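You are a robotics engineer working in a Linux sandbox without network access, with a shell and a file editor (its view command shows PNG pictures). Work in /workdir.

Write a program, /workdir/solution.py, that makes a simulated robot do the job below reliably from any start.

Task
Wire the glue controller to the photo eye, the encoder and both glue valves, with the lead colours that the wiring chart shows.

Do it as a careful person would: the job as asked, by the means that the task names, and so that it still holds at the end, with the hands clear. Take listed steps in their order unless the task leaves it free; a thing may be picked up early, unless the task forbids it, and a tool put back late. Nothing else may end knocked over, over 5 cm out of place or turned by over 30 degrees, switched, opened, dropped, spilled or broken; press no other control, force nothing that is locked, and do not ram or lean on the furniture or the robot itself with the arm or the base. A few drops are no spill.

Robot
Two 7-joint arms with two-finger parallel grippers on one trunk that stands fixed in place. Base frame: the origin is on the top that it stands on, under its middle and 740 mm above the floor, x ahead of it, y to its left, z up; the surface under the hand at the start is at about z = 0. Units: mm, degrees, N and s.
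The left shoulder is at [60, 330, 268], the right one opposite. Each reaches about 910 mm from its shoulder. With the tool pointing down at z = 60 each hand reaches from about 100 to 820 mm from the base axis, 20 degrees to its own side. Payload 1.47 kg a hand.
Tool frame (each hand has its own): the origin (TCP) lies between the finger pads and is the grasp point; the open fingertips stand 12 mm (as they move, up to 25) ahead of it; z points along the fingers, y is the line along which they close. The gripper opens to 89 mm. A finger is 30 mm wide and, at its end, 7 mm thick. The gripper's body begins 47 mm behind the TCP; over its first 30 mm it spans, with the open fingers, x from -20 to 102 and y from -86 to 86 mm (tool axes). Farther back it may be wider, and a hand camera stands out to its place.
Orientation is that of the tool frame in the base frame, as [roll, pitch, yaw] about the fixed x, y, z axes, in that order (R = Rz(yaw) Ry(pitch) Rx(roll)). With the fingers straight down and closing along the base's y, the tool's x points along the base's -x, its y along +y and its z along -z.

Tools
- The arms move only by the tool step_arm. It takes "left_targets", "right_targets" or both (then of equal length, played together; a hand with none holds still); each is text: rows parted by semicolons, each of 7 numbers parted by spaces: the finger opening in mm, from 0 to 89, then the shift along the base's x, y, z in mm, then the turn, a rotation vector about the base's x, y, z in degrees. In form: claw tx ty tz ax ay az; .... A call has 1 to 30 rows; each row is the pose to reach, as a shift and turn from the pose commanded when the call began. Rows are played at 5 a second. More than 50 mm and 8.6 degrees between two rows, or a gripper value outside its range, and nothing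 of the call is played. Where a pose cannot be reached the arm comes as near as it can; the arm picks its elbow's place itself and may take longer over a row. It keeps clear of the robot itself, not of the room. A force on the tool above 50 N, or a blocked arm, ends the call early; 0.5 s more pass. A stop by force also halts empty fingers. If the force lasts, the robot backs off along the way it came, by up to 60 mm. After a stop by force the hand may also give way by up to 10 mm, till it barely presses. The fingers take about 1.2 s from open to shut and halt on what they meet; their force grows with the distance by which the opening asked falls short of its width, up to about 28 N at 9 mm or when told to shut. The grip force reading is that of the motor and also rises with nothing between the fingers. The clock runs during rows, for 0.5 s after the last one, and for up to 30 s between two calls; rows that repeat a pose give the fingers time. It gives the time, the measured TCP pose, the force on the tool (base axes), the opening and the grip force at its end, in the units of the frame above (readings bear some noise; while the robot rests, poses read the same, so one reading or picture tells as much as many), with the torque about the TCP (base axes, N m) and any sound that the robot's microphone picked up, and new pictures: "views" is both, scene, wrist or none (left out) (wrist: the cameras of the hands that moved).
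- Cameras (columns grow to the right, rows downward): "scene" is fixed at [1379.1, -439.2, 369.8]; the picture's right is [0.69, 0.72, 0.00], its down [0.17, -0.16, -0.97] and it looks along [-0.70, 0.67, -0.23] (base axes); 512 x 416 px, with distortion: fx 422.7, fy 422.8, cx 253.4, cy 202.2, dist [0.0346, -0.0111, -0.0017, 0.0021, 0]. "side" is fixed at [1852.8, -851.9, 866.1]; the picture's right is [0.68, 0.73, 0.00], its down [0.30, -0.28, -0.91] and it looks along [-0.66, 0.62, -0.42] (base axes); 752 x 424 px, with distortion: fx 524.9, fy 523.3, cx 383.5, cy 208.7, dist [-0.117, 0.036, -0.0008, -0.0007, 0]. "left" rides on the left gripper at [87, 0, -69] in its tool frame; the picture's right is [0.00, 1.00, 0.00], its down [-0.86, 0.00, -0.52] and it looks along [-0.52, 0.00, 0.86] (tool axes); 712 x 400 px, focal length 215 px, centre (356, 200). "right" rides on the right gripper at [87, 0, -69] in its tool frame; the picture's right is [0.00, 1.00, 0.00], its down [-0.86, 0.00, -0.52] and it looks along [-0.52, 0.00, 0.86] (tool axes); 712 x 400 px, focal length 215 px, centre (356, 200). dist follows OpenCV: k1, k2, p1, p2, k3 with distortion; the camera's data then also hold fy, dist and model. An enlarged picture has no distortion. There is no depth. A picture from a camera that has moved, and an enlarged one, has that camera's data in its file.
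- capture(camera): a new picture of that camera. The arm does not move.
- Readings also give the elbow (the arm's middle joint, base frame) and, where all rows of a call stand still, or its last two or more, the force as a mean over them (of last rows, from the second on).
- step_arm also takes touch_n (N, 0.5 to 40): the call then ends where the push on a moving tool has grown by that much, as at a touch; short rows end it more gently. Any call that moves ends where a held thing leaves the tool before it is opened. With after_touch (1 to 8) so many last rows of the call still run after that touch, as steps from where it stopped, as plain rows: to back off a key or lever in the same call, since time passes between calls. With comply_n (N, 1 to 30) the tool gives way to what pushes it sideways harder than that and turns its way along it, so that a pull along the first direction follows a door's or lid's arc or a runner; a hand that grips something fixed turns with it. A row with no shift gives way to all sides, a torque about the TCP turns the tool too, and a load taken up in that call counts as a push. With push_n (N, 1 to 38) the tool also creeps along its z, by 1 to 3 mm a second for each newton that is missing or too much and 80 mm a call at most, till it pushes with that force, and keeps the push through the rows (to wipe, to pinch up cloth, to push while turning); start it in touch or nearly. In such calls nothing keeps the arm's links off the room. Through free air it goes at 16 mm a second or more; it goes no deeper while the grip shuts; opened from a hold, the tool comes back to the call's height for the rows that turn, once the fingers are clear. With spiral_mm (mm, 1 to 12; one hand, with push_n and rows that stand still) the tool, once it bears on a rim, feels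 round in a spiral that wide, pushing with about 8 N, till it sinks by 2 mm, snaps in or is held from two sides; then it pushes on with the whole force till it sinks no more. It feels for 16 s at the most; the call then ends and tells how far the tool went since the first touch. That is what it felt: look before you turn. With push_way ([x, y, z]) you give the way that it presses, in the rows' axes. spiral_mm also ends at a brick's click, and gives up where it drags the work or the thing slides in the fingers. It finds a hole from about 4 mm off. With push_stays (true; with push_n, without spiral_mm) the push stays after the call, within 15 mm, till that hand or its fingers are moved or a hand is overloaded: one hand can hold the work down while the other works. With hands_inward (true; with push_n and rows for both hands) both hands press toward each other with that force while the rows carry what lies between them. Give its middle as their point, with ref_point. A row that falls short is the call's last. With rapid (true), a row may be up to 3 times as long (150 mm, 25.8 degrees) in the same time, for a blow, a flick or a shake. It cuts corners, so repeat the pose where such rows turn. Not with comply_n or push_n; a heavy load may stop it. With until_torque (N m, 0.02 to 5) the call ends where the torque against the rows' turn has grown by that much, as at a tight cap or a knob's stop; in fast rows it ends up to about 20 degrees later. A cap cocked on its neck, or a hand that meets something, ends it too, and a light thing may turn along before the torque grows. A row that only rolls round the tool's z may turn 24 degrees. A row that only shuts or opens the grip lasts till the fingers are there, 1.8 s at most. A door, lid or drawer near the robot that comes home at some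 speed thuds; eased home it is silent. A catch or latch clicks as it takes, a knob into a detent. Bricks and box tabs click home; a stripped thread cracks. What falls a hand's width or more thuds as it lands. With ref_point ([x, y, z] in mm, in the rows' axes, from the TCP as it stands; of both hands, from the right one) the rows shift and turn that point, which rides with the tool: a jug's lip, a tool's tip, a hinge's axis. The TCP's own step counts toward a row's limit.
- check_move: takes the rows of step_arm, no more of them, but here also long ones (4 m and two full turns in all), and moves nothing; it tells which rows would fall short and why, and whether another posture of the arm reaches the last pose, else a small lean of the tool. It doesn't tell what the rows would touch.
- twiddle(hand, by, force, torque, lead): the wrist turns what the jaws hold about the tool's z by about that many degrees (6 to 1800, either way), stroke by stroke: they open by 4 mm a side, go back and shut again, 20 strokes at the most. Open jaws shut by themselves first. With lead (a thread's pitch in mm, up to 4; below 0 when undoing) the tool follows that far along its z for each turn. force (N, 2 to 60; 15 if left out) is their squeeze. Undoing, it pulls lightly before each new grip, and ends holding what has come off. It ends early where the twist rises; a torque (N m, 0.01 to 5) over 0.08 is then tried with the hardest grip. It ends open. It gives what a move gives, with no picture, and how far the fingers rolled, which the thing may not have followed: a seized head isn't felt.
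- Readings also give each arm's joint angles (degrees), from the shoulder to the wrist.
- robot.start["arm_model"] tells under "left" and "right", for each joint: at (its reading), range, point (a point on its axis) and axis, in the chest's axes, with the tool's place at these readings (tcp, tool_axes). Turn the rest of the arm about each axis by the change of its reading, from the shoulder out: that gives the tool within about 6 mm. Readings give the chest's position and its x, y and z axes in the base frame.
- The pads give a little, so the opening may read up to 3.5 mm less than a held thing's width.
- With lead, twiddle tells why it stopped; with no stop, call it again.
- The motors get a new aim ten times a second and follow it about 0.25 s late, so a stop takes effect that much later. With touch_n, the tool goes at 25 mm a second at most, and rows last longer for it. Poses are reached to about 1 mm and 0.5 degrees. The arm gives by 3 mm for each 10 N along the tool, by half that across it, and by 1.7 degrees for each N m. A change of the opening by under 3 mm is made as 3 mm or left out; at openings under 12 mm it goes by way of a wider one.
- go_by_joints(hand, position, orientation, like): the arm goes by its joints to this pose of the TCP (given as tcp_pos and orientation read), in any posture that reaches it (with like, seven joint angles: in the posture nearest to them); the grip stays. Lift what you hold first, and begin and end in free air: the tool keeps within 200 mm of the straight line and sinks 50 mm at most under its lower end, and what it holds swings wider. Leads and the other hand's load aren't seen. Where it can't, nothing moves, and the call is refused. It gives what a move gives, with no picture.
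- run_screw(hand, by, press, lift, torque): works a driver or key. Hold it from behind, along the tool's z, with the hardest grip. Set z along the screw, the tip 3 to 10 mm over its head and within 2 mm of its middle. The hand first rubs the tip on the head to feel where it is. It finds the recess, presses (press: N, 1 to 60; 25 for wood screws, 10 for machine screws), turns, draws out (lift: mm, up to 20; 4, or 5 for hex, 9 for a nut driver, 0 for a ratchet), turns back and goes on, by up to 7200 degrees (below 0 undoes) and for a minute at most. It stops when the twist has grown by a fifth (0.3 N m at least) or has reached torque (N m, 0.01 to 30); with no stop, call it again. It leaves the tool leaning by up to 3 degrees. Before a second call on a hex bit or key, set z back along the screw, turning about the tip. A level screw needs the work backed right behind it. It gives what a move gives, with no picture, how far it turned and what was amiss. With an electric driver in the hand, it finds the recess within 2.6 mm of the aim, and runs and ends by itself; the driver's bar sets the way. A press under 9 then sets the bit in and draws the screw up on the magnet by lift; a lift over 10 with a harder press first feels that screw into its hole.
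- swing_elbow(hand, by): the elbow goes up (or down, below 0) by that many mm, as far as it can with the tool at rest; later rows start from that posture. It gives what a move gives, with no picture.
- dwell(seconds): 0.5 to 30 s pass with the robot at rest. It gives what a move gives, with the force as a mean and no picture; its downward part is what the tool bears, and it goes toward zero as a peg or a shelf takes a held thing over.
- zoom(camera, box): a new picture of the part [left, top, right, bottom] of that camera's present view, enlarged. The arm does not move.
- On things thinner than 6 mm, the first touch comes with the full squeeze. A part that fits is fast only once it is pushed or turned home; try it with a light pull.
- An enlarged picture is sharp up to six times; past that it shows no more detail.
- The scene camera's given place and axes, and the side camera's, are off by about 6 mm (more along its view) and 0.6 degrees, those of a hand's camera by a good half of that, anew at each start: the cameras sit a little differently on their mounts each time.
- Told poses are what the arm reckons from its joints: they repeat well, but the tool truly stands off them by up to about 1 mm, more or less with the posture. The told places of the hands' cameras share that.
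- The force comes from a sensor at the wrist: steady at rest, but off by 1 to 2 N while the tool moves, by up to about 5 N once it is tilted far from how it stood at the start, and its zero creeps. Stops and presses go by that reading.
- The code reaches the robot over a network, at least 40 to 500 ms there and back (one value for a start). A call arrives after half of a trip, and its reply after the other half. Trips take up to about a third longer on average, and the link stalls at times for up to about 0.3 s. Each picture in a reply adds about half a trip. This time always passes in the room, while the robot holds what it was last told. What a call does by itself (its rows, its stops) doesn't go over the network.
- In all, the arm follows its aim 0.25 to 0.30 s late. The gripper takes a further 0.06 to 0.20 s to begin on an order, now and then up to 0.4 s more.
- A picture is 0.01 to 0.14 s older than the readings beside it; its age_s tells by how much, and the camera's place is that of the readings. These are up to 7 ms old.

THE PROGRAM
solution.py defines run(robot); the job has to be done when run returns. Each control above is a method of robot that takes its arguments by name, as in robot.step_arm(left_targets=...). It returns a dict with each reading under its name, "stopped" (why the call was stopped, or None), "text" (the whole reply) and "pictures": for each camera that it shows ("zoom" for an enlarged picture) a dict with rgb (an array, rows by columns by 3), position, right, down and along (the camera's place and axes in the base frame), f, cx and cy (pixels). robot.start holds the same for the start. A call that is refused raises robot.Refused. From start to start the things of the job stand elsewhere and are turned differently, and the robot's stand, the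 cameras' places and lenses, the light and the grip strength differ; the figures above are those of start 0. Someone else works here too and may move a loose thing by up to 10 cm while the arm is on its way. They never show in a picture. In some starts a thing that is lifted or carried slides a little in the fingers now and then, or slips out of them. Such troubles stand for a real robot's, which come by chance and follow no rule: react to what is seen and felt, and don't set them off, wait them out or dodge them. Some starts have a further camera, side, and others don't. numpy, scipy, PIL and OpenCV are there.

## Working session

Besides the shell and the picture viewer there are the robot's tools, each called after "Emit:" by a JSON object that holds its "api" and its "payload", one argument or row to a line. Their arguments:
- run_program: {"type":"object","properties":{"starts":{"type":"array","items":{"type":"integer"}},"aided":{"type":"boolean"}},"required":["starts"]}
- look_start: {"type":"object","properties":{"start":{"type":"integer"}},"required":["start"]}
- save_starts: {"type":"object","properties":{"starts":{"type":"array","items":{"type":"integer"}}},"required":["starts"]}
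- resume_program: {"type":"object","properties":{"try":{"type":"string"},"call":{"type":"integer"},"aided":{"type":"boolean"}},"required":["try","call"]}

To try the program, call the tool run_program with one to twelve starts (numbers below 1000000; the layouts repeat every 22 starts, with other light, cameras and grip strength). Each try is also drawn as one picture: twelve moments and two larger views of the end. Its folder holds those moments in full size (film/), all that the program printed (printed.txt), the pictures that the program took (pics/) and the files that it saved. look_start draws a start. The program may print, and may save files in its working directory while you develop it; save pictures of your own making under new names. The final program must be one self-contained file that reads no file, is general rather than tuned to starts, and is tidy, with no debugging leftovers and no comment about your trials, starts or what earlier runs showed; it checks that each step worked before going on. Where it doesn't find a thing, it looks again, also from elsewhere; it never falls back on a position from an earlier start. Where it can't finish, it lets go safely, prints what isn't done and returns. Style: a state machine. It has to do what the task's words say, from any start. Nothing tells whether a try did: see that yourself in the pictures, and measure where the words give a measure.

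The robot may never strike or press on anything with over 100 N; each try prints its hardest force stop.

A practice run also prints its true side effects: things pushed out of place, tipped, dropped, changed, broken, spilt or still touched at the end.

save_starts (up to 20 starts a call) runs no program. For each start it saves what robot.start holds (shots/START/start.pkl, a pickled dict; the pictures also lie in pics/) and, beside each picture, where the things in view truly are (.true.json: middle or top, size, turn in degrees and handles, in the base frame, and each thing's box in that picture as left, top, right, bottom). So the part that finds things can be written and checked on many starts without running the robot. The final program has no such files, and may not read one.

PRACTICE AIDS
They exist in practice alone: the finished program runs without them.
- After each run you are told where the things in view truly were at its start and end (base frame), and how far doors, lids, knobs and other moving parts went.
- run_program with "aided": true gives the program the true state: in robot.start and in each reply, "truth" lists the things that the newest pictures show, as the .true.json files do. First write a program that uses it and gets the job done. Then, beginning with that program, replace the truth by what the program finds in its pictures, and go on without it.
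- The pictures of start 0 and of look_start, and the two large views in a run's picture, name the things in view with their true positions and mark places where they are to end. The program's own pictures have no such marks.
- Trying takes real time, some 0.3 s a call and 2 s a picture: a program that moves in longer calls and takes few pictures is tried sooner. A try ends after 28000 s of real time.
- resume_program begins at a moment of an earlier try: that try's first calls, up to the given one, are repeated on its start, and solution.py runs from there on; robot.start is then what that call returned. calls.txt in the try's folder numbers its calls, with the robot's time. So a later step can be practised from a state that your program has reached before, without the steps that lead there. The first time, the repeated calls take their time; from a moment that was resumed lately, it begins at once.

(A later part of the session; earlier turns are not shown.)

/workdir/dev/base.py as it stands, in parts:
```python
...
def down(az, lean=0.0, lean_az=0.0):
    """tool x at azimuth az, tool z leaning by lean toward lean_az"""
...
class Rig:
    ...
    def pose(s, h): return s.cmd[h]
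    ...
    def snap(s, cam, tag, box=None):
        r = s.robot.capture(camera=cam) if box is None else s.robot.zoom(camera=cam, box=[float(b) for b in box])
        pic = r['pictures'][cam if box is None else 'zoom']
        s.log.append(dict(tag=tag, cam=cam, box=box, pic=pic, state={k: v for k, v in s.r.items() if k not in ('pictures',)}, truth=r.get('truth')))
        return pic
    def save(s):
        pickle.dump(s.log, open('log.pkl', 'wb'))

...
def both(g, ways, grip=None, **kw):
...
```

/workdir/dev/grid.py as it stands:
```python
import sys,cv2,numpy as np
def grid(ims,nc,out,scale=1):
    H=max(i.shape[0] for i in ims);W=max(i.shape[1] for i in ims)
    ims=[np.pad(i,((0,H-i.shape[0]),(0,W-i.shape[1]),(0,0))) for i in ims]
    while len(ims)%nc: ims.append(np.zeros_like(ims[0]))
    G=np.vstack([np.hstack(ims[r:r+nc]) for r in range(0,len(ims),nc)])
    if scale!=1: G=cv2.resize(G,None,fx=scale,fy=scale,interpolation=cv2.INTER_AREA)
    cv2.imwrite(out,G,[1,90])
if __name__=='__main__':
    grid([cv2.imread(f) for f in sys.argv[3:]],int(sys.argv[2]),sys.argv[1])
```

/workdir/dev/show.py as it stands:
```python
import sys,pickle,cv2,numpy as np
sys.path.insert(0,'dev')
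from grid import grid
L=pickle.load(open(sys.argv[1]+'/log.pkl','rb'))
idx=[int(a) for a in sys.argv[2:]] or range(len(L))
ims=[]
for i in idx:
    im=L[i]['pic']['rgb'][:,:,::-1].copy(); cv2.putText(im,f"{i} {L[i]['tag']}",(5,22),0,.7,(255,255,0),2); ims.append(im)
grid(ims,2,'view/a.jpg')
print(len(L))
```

Emit:
{"api": "run_program", "payload": {
  "starts": [1,3,4,16],
  "aided": true
}}

```text
start 1: the program ran to its end; ended at 15 s after 16 calls; force stops 0; side effects: none; picture: runs/010_start1/film.png
truly, at the start (base frame, mm): yellow lead middle [738.0, -140.0, 3.0]; yellow plug middle [667.0, 32.0, 7.0], turned -134.0 degrees; yellow plug middle [722.0, 45.0, 7.0], turned 12.0 degrees; green lead middle [749.0, 439.0, 3.0]; green plug middle [630.0, 295.0, 7.0], turned -34.0 degrees; green plug middle [678.0, 266.0, 7.0], turned 158.0 degrees; red lead middle [609.0, 295.0, 31.0]; red plug middle [648.0, 118.0, 7.0], turned -149.0 degrees; red plug middle [696.0, 146.0, 7.0], turned -149.0 degrees; blue lead middle [824.0, -15.0, 3.0]; blue plug middle [751.0, 156.0, 7.0], turned 12.0 degrees; blue plug middle [805.0, 170.0, 7.0], turned -37.0 degrees; wiring chart middle [288.0, 101.0, 133.0], turned 90.0 degrees
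truly, at the end (base frame, mm): yellow lead middle [738.0, -140.0, 3.0]; yellow plug middle [667.0, 32.0, 7.0], turned -134.0 degrees; yellow plug middle [722.0, 45.0, 7.0], turned 12.0 degrees; green lead middle [749.0, 439.0, 3.0]; green plug middle [630.0, 295.0, 7.0], turned -34.0 degrees; green plug middle [678.0, 266.0, 7.0], turned 158.0 degrees; red lead middle [609.0, 295.0, 31.0]; red plug middle [648.0, 118.0, 7.0], turned -149.0 degrees; red plug middle [696.0, 146.0, 7.0], turned -149.0 degrees; blue lead middle [824.0, -15.0, 3.0]; blue plug middle [751.0, 156.0, 7.0], turned 12.0 degrees; blue plug middle [805.0, 170.0, 7.0], turned -37.0 degrees; wiring chart middle [288.0, 101.0, 133.0], turned 90.0 degrees
2.0 [array([-0.2, -0.3,  0. ]), array([-0.4, -0.5,  0.4])] [55.0, -3.5, -42.3, 81.0, 2.4, 120.9, -166.0] [142.7, -25.9, -90.0, 70.7, -11.4, 121.1, -129.1]
7.8 [array([0.1, 0.5, 0.2]), array([ 0.4,  0.4, -0.1])] [44.5, 11.2, -54.1, 117.2, 22.6, 32.9, -23.5] [158.3, -23.0, -127.8, 104.1, -41.7, 44.6, 50.7]
8.7 [44.6, 11.2, -54.1, 117.2, 22.5, 32.9, -23.5] [151.9, 299.1, 549.0] None
10.6 [array([0.3, 0.7, 0.4]), array([-1.2, -2. ,  4.3])] [20.3, 47.7, -42.0, 67.2, 26.6, 87.3, -18.6] [175.1, -71.4, -99.2, 46.6, -63.4, 103.4, 42.6]
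12.8 [array([-0.3, -0.3, -0.1]), array([-1.9, -0.9,  4.4])] [21.5, 47.6, -46.8, 72.3, 37.5, 85.7, 14.8] [165.3, -70.6, -98.8, 60.4, -59.0, 93.0, 85.2]
14.4 [array([-0.3, 48.1, -0.4]), array([ -1.9, -40.8,   4.2])] [23.1, 47.5, -42.1, 69.6, 29.4, 86.0, -7.6] [175.4, -76.5, -90.2, 47.1, -71.2, 104.0, 58.9]
real 24.287919998168945

start 3: the program ran to its end; ended at 16 s after 16 calls; force stops 0; side effects: none; picture: runs/010_start3/film.png
truly, at the start (base frame, mm): yellow lead middle [753.0, 1.0, 4.0]; yellow plug middle [636.0, 143.0, 7.0], turned -151.0 degrees; yellow plug middle [682.0, 175.0, 7.0], turned 29.0 degrees; green lead middle [597.0, 467.0, 43.0]; green plug middle [604.0, 305.0, 7.0], turned 11.0 degrees; green plug middle [659.0, 320.0, 7.0], turned -165.0 degrees; red lead middle [688.0, 564.0, 3.0]; red plug middle [755.0, 391.0, 7.0], turned -148.0 degrees; red plug middle [803.0, 418.0, 7.0], turned -145.0 degrees; blue lead middle [775.0, 23.0, 4.0]; blue plug middle [789.0, 203.0, 7.0], turned -6.0 degrees; blue plug middle [843.0, 202.0, 7.0], turned -18.0 degrees; wiring chart middle [312.0, -5.0, 133.0], turned 91.0 degrees
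truly, at the end (base frame, mm): yellow lead middle [753.0, 1.0, 4.0]; yellow plug middle [636.0, 143.0, 7.0], turned -151.0 degrees; yellow plug middle [682.0, 175.0, 7.0], turned 29.0 degrees; green lead middle [597.0, 467.0, 43.0]; green plug middle [604.0, 305.0, 7.0], turned 11.0 degrees; green plug middle [659.0, 320.0, 7.0], turned -165.0 degrees; red lead middle [688.0, 564.0, 3.0]; red plug middle [755.0, 391.0, 7.0], turned -148.0 degrees; red plug middle [803.0, 418.0, 7.0], turned -145.0 degrees; blue lead middle [775.0, 23.0, 4.0]; blue plug middle [789.0, 203.0, 7.0], turned -6.0 degrees; blue plug middle [843.0, 202.0, 7.0], turned -18.0 degrees; wiring chart middle [312.0, -5.0, 133.0], turned 91.0 degrees
1.4 [array([0.2, 0.1, 0.6]), array([ 0.3, -0.6,  0.4])] [106.4, -22.7, -73.4, 80.1, -11.3, 122.8, -147.2] [18.4, 6.1, 8.0, 71.2, 9.0, 120.1, -150.2]
7.3 [array([-0.1, -0.3,  0.2]), array([ 0. ,  0.6, -0.1])] [114.2, -13.2, -119.4, 117.5, -15.3, 31.9, 3.1] [29.3, 14.7, -5.8, 106.7, -13.9, 36.1, 33.2]
8.3 [114.2, -13.2, -119.4, 117.5, -15.4, 31.9, 3.1] [138.9, 394.9, 546.8] None
11.0 [array([-0.4, -0.2,  0.7]), array([-0.7,  0.3,  0.3])] [149.6, -47.8, -136.2, 67.8, -29.4, 87.6, 10.8] [20.8, 55.5, 0.5, 43.1, 3.8, 92.3, 21.0]
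13.0 [array([-0.5,  0.6,  1.2]), array([0. , 0.8, 0.9])] [147.1, -45.0, -139.9, 73.2, -19.8, 80.1, 45.6] [21.1, 47.3, -3.6, 59.8, 13.0, 79.8, 55.2]
15.3 [array([-0.5, 32.1,  0.4]), array([ -2.2, -27.6,  -0.3])] [154.0, -47.7, -136.8, 69.7, -29.3, 86.0, 10.5] [23.2, 66.6, 1.5, 24.7, 3.2, 99.8, 22.9]
real 25.575867891311646

start 4: the program ran to its end; ended at 22 s after 16 calls; force stops 0; side effects: none; picture: runs/010_start4/film.png
truly, at the start (base frame, mm): yellow lead middle [633.0, -45.0, 3.0]; yellow plug middle [638.0, 145.0, 7.0], turned -157.0 degrees; yellow plug middle [687.0, 116.0, 7.0], turned -32.0 degrees; green lead middle [649.0, 472.0, 3.0]; green plug middle [639.0, 292.0, 7.0], turned -175.0 degrees; green plug middle [698.0, 286.0, 7.0], turned -169.0 degrees; red lead middle [712.0, 502.0, 3.0]; red plug middle [768.0, 330.0, 7.0], turned -164.0 degrees; red plug middle [822.0, 347.0, 7.0], turned -149.0 degrees; blue lead middle [794.0, -110.0, 3.0]; blue plug middle [791.0, 76.0, 7.0], turned -10.0 degrees; blue plug middle [847.0, 68.0, 7.0], turned -60.0 degrees; wiring chart middle [295.0, 126.0, 76.0], turned 89.0 degrees
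truly, at the end (base frame, mm): yellow lead middle [633.0, -45.0, 3.0]; yellow plug middle [638.0, 145.0, 7.0], turned -157.0 degrees; yellow plug middle [687.0, 116.0, 7.0], turned -32.0 degrees; green lead middle [649.0, 472.0, 3.0]; green plug middle [639.0, 292.0, 7.0], turned -175.0 degrees; green plug middle [698.0, 286.0, 7.0], turned -169.0 degrees; red lead middle [712.0, 502.0, 3.0]; red plug middle [768.0, 330.0, 7.0], turned -164.0 degrees; red plug middle [822.0, 347.0, 7.0], turned -149.0 degrees; blue lead middle [794.0, -110.0, 3.0]; blue plug middle [791.0, 76.0, 7.0], turned -10.0 degrees; blue plug middle [847.0, 68.0, 7.0], turned -60.0 degrees; wiring chart middle [295.0, 126.0, 76.0], turned 89.0 degrees
1.9 [array([ 0.3, -0.1,  0.5]), array([-0.2, -0.3,  0.4])] [73.5, -4.8, -59.2, 80.7, 1.3, 121.1, -164.4] [47.9, 6.8, -25.2, 70.9, 11.9, 121.1, -153.0]
9.1 [array([-0.6,  0.6, -0.6]), array([0. , 0.1, 0.1])] [57.6, 18.1, -69.5, 116.1, 35.0, 36.7, -31.9] [63.5, 19.6, -43.5, 106.6, 5.8, 35.9, 20.4]
10.4 [51.5, 13.9, -62.0, 116.7, 28.0, 34.5, -27.4] [154.9, 285.0, 546.0] None
13.8 [array([-0.7,  0. ,  0.1]), array([-0.3, -0.3,  0.8])] [22.6, 48.7, -46.1, 67.9, 29.7, 87.7, -20.3] [30.6, 58.3, -26.0, 40.9, 25.0, 95.6, 13.7]
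16.8 [array([-0.3, -0.4,  0. ]), array([-0.3, -0.2,  0.2])] [23.6, 49.3, -50.8, 71.9, 40.1, 86.9, 13.8] [35.0, 50.6, -30.2, 59.2, 32.8, 83.9, 47.1]
20.5 [array([-0.1, 31.8,  0.4]), array([ -1.9, -27.9,  -0.9])] [26.9, 47.8, -44.0, 70.0, 28.2, 85.4, -19.9] [27.1, 69.3, -20.6, 20.9, 23.0, 102.4, 19.2]
real 31.528363466262817

start 16: the program ran to its end; ended at 20 s after 16 calls; force stops 0; side effects: none; picture: runs/010_start16/film.png
truly, at the start (base frame, mm): yellow lead middle [597.0, -56.0, 28.0]; yellow plug middle [614.0, 116.0, 7.0], turned -36.0 degrees; yellow plug middle [668.0, 99.0, 7.0], turned -19.0 degrees; green lead middle [647.0, 498.0, 3.0]; green plug middle [649.0, 312.0, 7.0], turned -34.0 degrees; green plug middle [704.0, 321.0, 7.0], turned -165.0 degrees; red lead middle [750.0, 454.0, 3.0]; red plug middle [771.0, 270.0, 7.0], turned -162.0 degrees; red plug middle [825.0, 284.0, 7.0], turned -160.0 degrees; blue lead middle [740.0, -67.0, 3.0]; blue plug middle [775.0, 115.0, 7.0], turned -22.0 degrees; blue plug middle [828.0, 97.0, 7.0], turned -71.0 degrees; wiring chart middle [305.0, 78.0, 133.0], turned 95.0 degrees
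truly, at the end (base frame, mm): yellow lead middle [597.0, -56.0, 28.0]; yellow plug middle [614.0, 116.0, 7.0], turned -36.0 degrees; yellow plug middle [668.0, 99.0, 7.0], turned -19.0 degrees; green lead middle [647.0, 498.0, 3.0]; green plug middle [649.0, 312.0, 7.0], turned -34.0 degrees; green plug middle [704.0, 321.0, 7.0], turned -165.0 degrees; red lead middle [750.0, 454.0, 3.0]; red plug middle [771.0, 270.0, 7.0], turned -162.0 degrees; red plug middle [825.0, 284.0, 7.0], turned -160.0 degrees; blue lead middle [740.0, -67.0, 3.0]; blue plug middle [775.0, 115.0, 7.0], turned -22.0 degrees; blue plug middle [828.0, 97.0, 7.0], turned -71.0 degrees; wiring chart middle [305.0, 78.0, 133.0], turned 95.0 degrees
2.3 [array([-0.2,  0.4,  0.4]), array([-0.2,  0.1,  0.2])] [54.5, -3.3, -41.9, 80.9, 2.4, 121.1, -166.0] [142.2, -26.0, -89.4, 71.1, -11.3, 120.7, -129.3]
9.2 [array([ 0.2,  0.1, -0.1]), array([ 0.1,  0.3, -0.4])] [44.9, 11.3, -54.3, 117.4, 22.6, 32.7, -23.6] [158.0, -23.0, -127.6, 104.2, -41.8, 44.5, 50.6]
10.4 [45.0, 11.2, -54.4, 117.4, 22.4, 32.6, -23.5] [151.0, 299.0, 550.0] None
13.4 [array([0.7, 0.3, 0.5]), array([-1.4, -1.9,  3.6])] [20.7, 47.5, -42.3, 67.8, 26.7, 86.7, -18.5] [175.2, -71.2, -99.9, 46.7, -63.0, 103.2, 42.5]
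16.4 [array([-0.2, -0.2, -0.3]), array([-1.5, -2.1,  4.8])] [21.4, 47.9, -46.7, 71.6, 37.3, 86.0, 15.1] [165.1, -70.3, -99.3, 60.7, -58.5, 92.6, 85.2]
19.2 [array([ 0. , 48.6,  0.2]), array([ -1.8, -40.9,   4.3])] [23.0, 47.5, -42.1, 69.4, 29.3, 86.0, -7.7] [175.6, -76.5, -90.1, 46.7, -71.4, 104.3, 58.7]
real 33.14411377906799
```

```bash
cd /workdir; ls runs; cat runs/*_start3/printed.txt; python3 dev/show.py runs/*_start3
```

```text
003_start0
004_start0
005_start0
006_start0
007_start0
008_start0
009_start0
010_start1
010_start16
010_start3
010_start4
1.4 [array([0.2, 0.1, 0.6]), array([ 0.3, -0.6,  0.4])] [106.4, -22.7, -73.4, 80.1, -11.3, 122.8, -147.2] [18.4, 6.1, 8.0, 71.2, 9.0, 120.1, -150.2]
7.3 [array([-0.1, -0.3,  0.2]), array([ 0. ,  0.6, -0.1])] [114.2, -13.2, -119.4, 117.5, -15.3, 31.9, 3.1] [29.3, 14.7, -5.8, 106.7, -13.9, 36.1, 33.2]
8.3 [114.2, -13.2, -119.4, 117.5, -15.4, 31.9, 3.1] [138.9, 394.9, 546.8] None
11.0 [array([-0.4, -0.2,  0.7]), array([-0.7,  0.3,  0.3])] [149.6, -47.8, -136.2, 67.8, -29.4, 87.6, 10.8] [20.8, 55.5, 0.5, 43.1, 3.8, 92.3, 21.0]
13.0 [array([-0.5,  0.6,  1.2]), array([0. , 0.8, 0.9])] [147.1, -45.0, -139.9, 73.2, -19.8, 80.1, 45.6] [21.1, 47.3, -3.6, 59.8, 13.0, 79.8, 55.2]
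15.3 [array([-0.5, 32.1,  0.4]), array([ -2.2, -27.6,  -0.3])] [154.0, -47.7, -136.8, 69.7, -29.3, 86.0, 10.5] [23.2, 66.6, 1.5, 24.7, 3.2, 99.8, 22.9]
real 25.575867891311646
10
```

View /workdir/view/a.jpg

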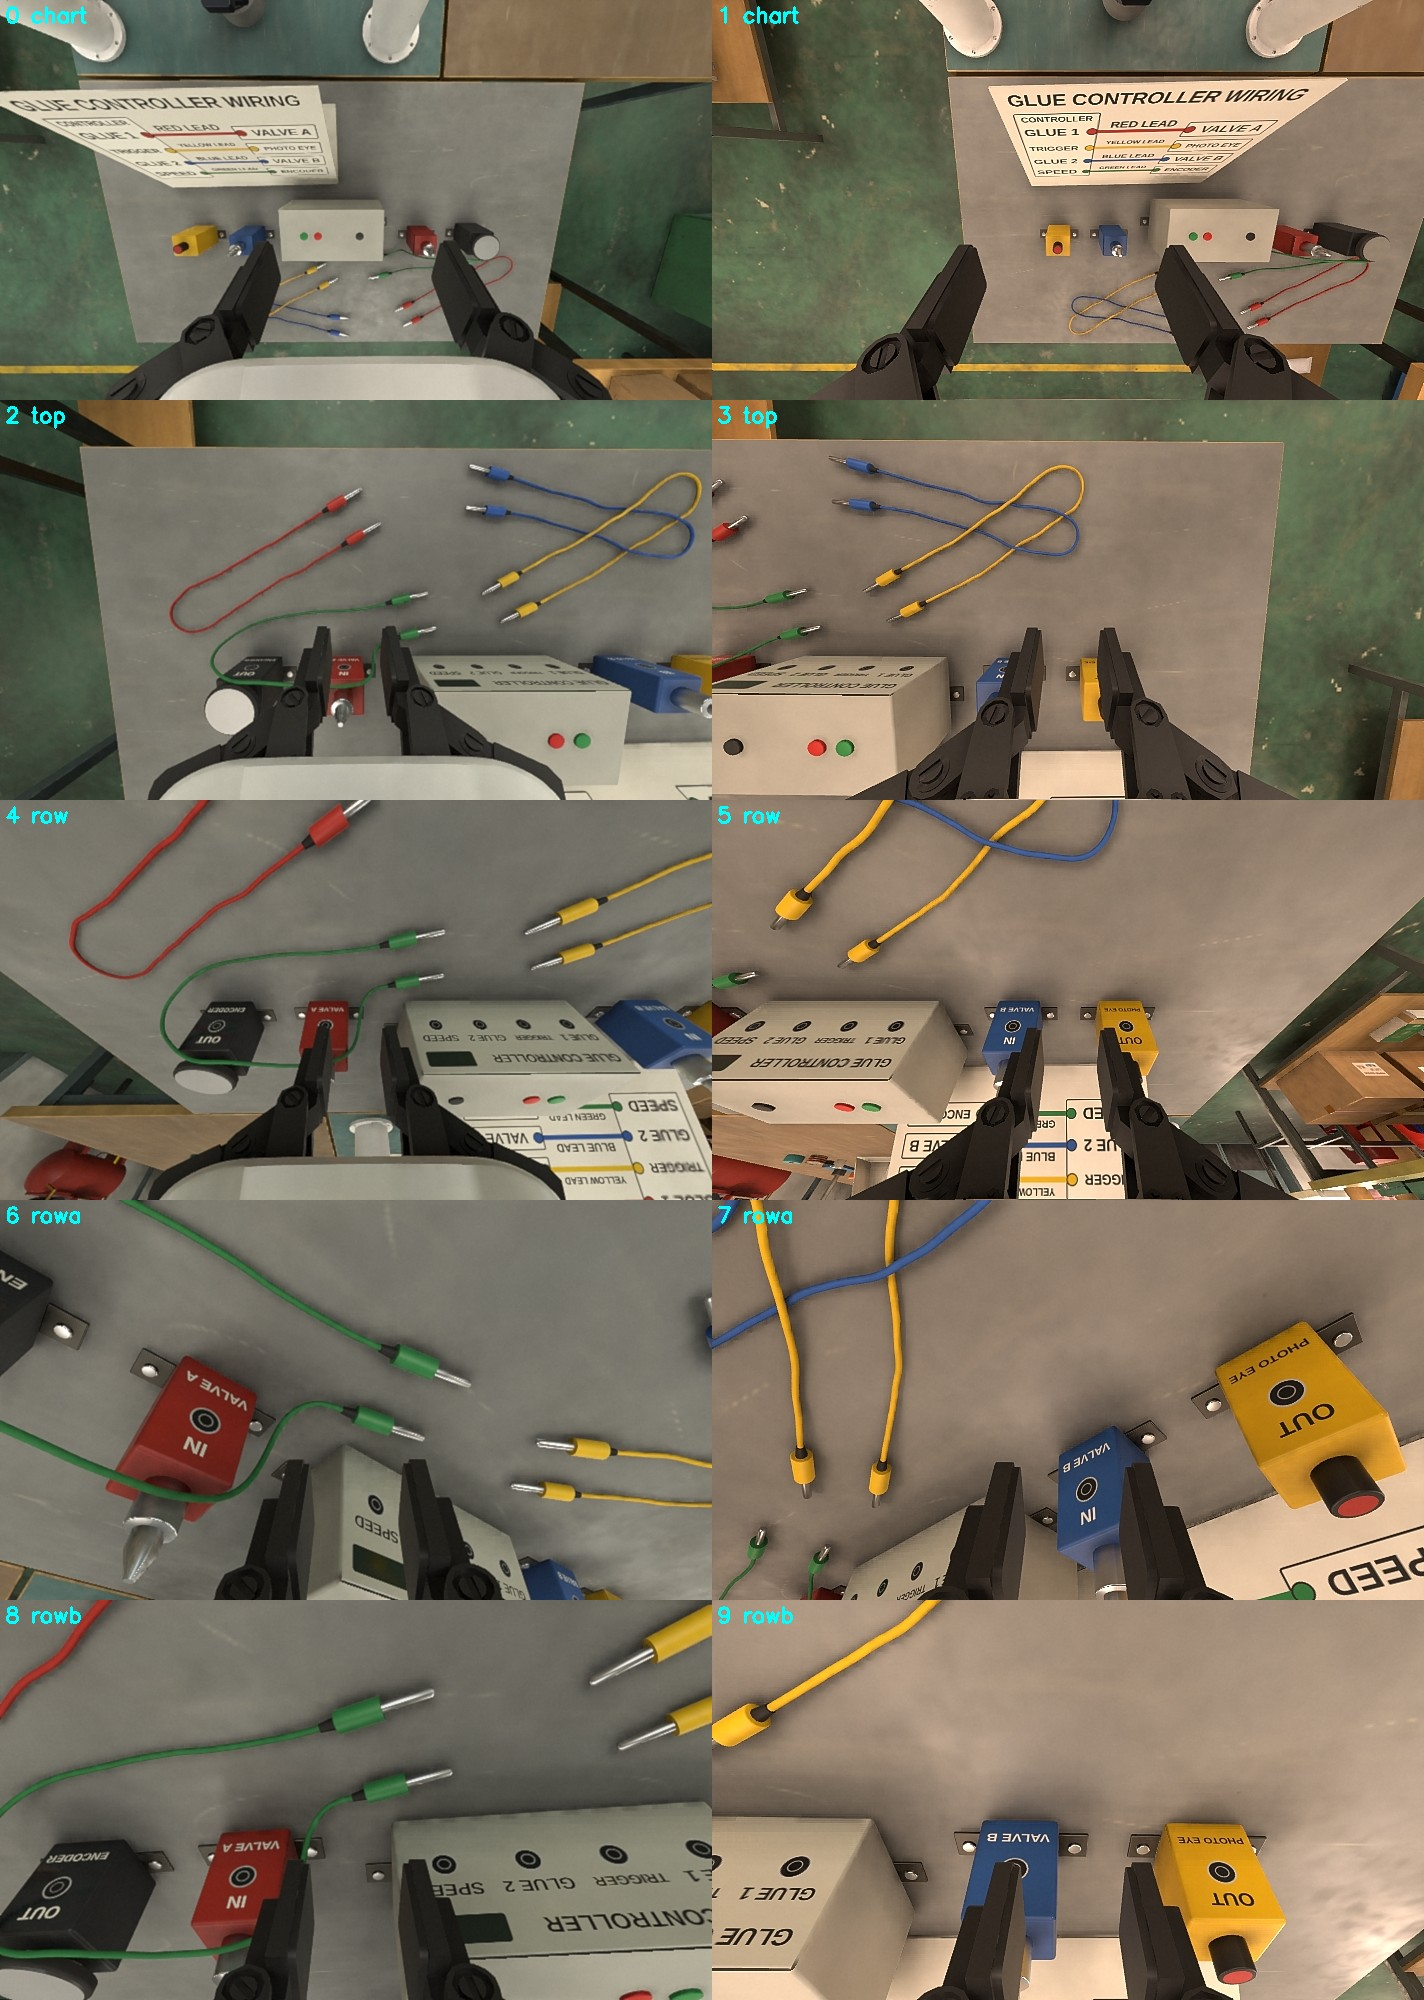

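```bash
cd /workdir && cat dev/base.py > solution.py; cat >> solution.py <<'E'

def run(robot):
    g = Rig(robot)
    t0 = time.time()
    H = ('left', 'right')
    up = {h: (np.r_[g.pose(h)[0][:2], max(380, g.pose(h)[0][2])], g.pose(h)[1]) for h in H}
    both(g, {'left': [up['left'], ((400, 290, 450), down(180, 20, 180))], 'right': [up['right'], ((400, -130, 450), down(180, 20, 180))]})
    for h in H: g.snap(h, 'chart')
    for h, y, like in (('left', 430, [-12, 0, 0, 90, 0, 90, -12]), ('right', -170, [20, 0, 0, 90, 0, 90, 20])):
        g.r = robot.go_by_joints(hand=h, position=[500, y, 420], orientation=[180, 0, 0], like=like)
        g.cmd[h] = (np.array([500., y, 420]), down(0))
        print(g.r['t'], g.r[h+'_joint angles'], g.r[h+'_tcp_pos'], g.r['stopped'])
    both(g, {'left': [((660, 400, 230), down(0, 20, 0))], 'right': [((660, -100, 230), down(0, 20, 0))]}, grip=16)
    for h in H: g.snap(h, 'top')
    both(g, {'left': [((655, 370, 165), down(0, 10, 180))], 'right': [((655, -90, 165), down(0, 10, 180))]})
    for h in H: g.snap(h, 'row')
    for h in H: g.snap(h, 'rowz', [116, 90, 596, 360])
    both(g, {'left': [((640, 400, 165), down(45, 10, 225))], 'right': [((640, -130, 165), down(-45, 10, 135))]})
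    for h in H: g.snap(h, 'rowa', [116, 70, 596, 340])
    both(g, {'left': [((640, 420, 165), down(-45, 10, 135))], 'right': [((640, -140, 165), down(45, 10, 225))]})
    for h in H: g.snap(h, 'rowb', [116, 70, 596, 340])
    print('real', time.time()-t0)
    g.save()
E
```

```text
(no output)
```

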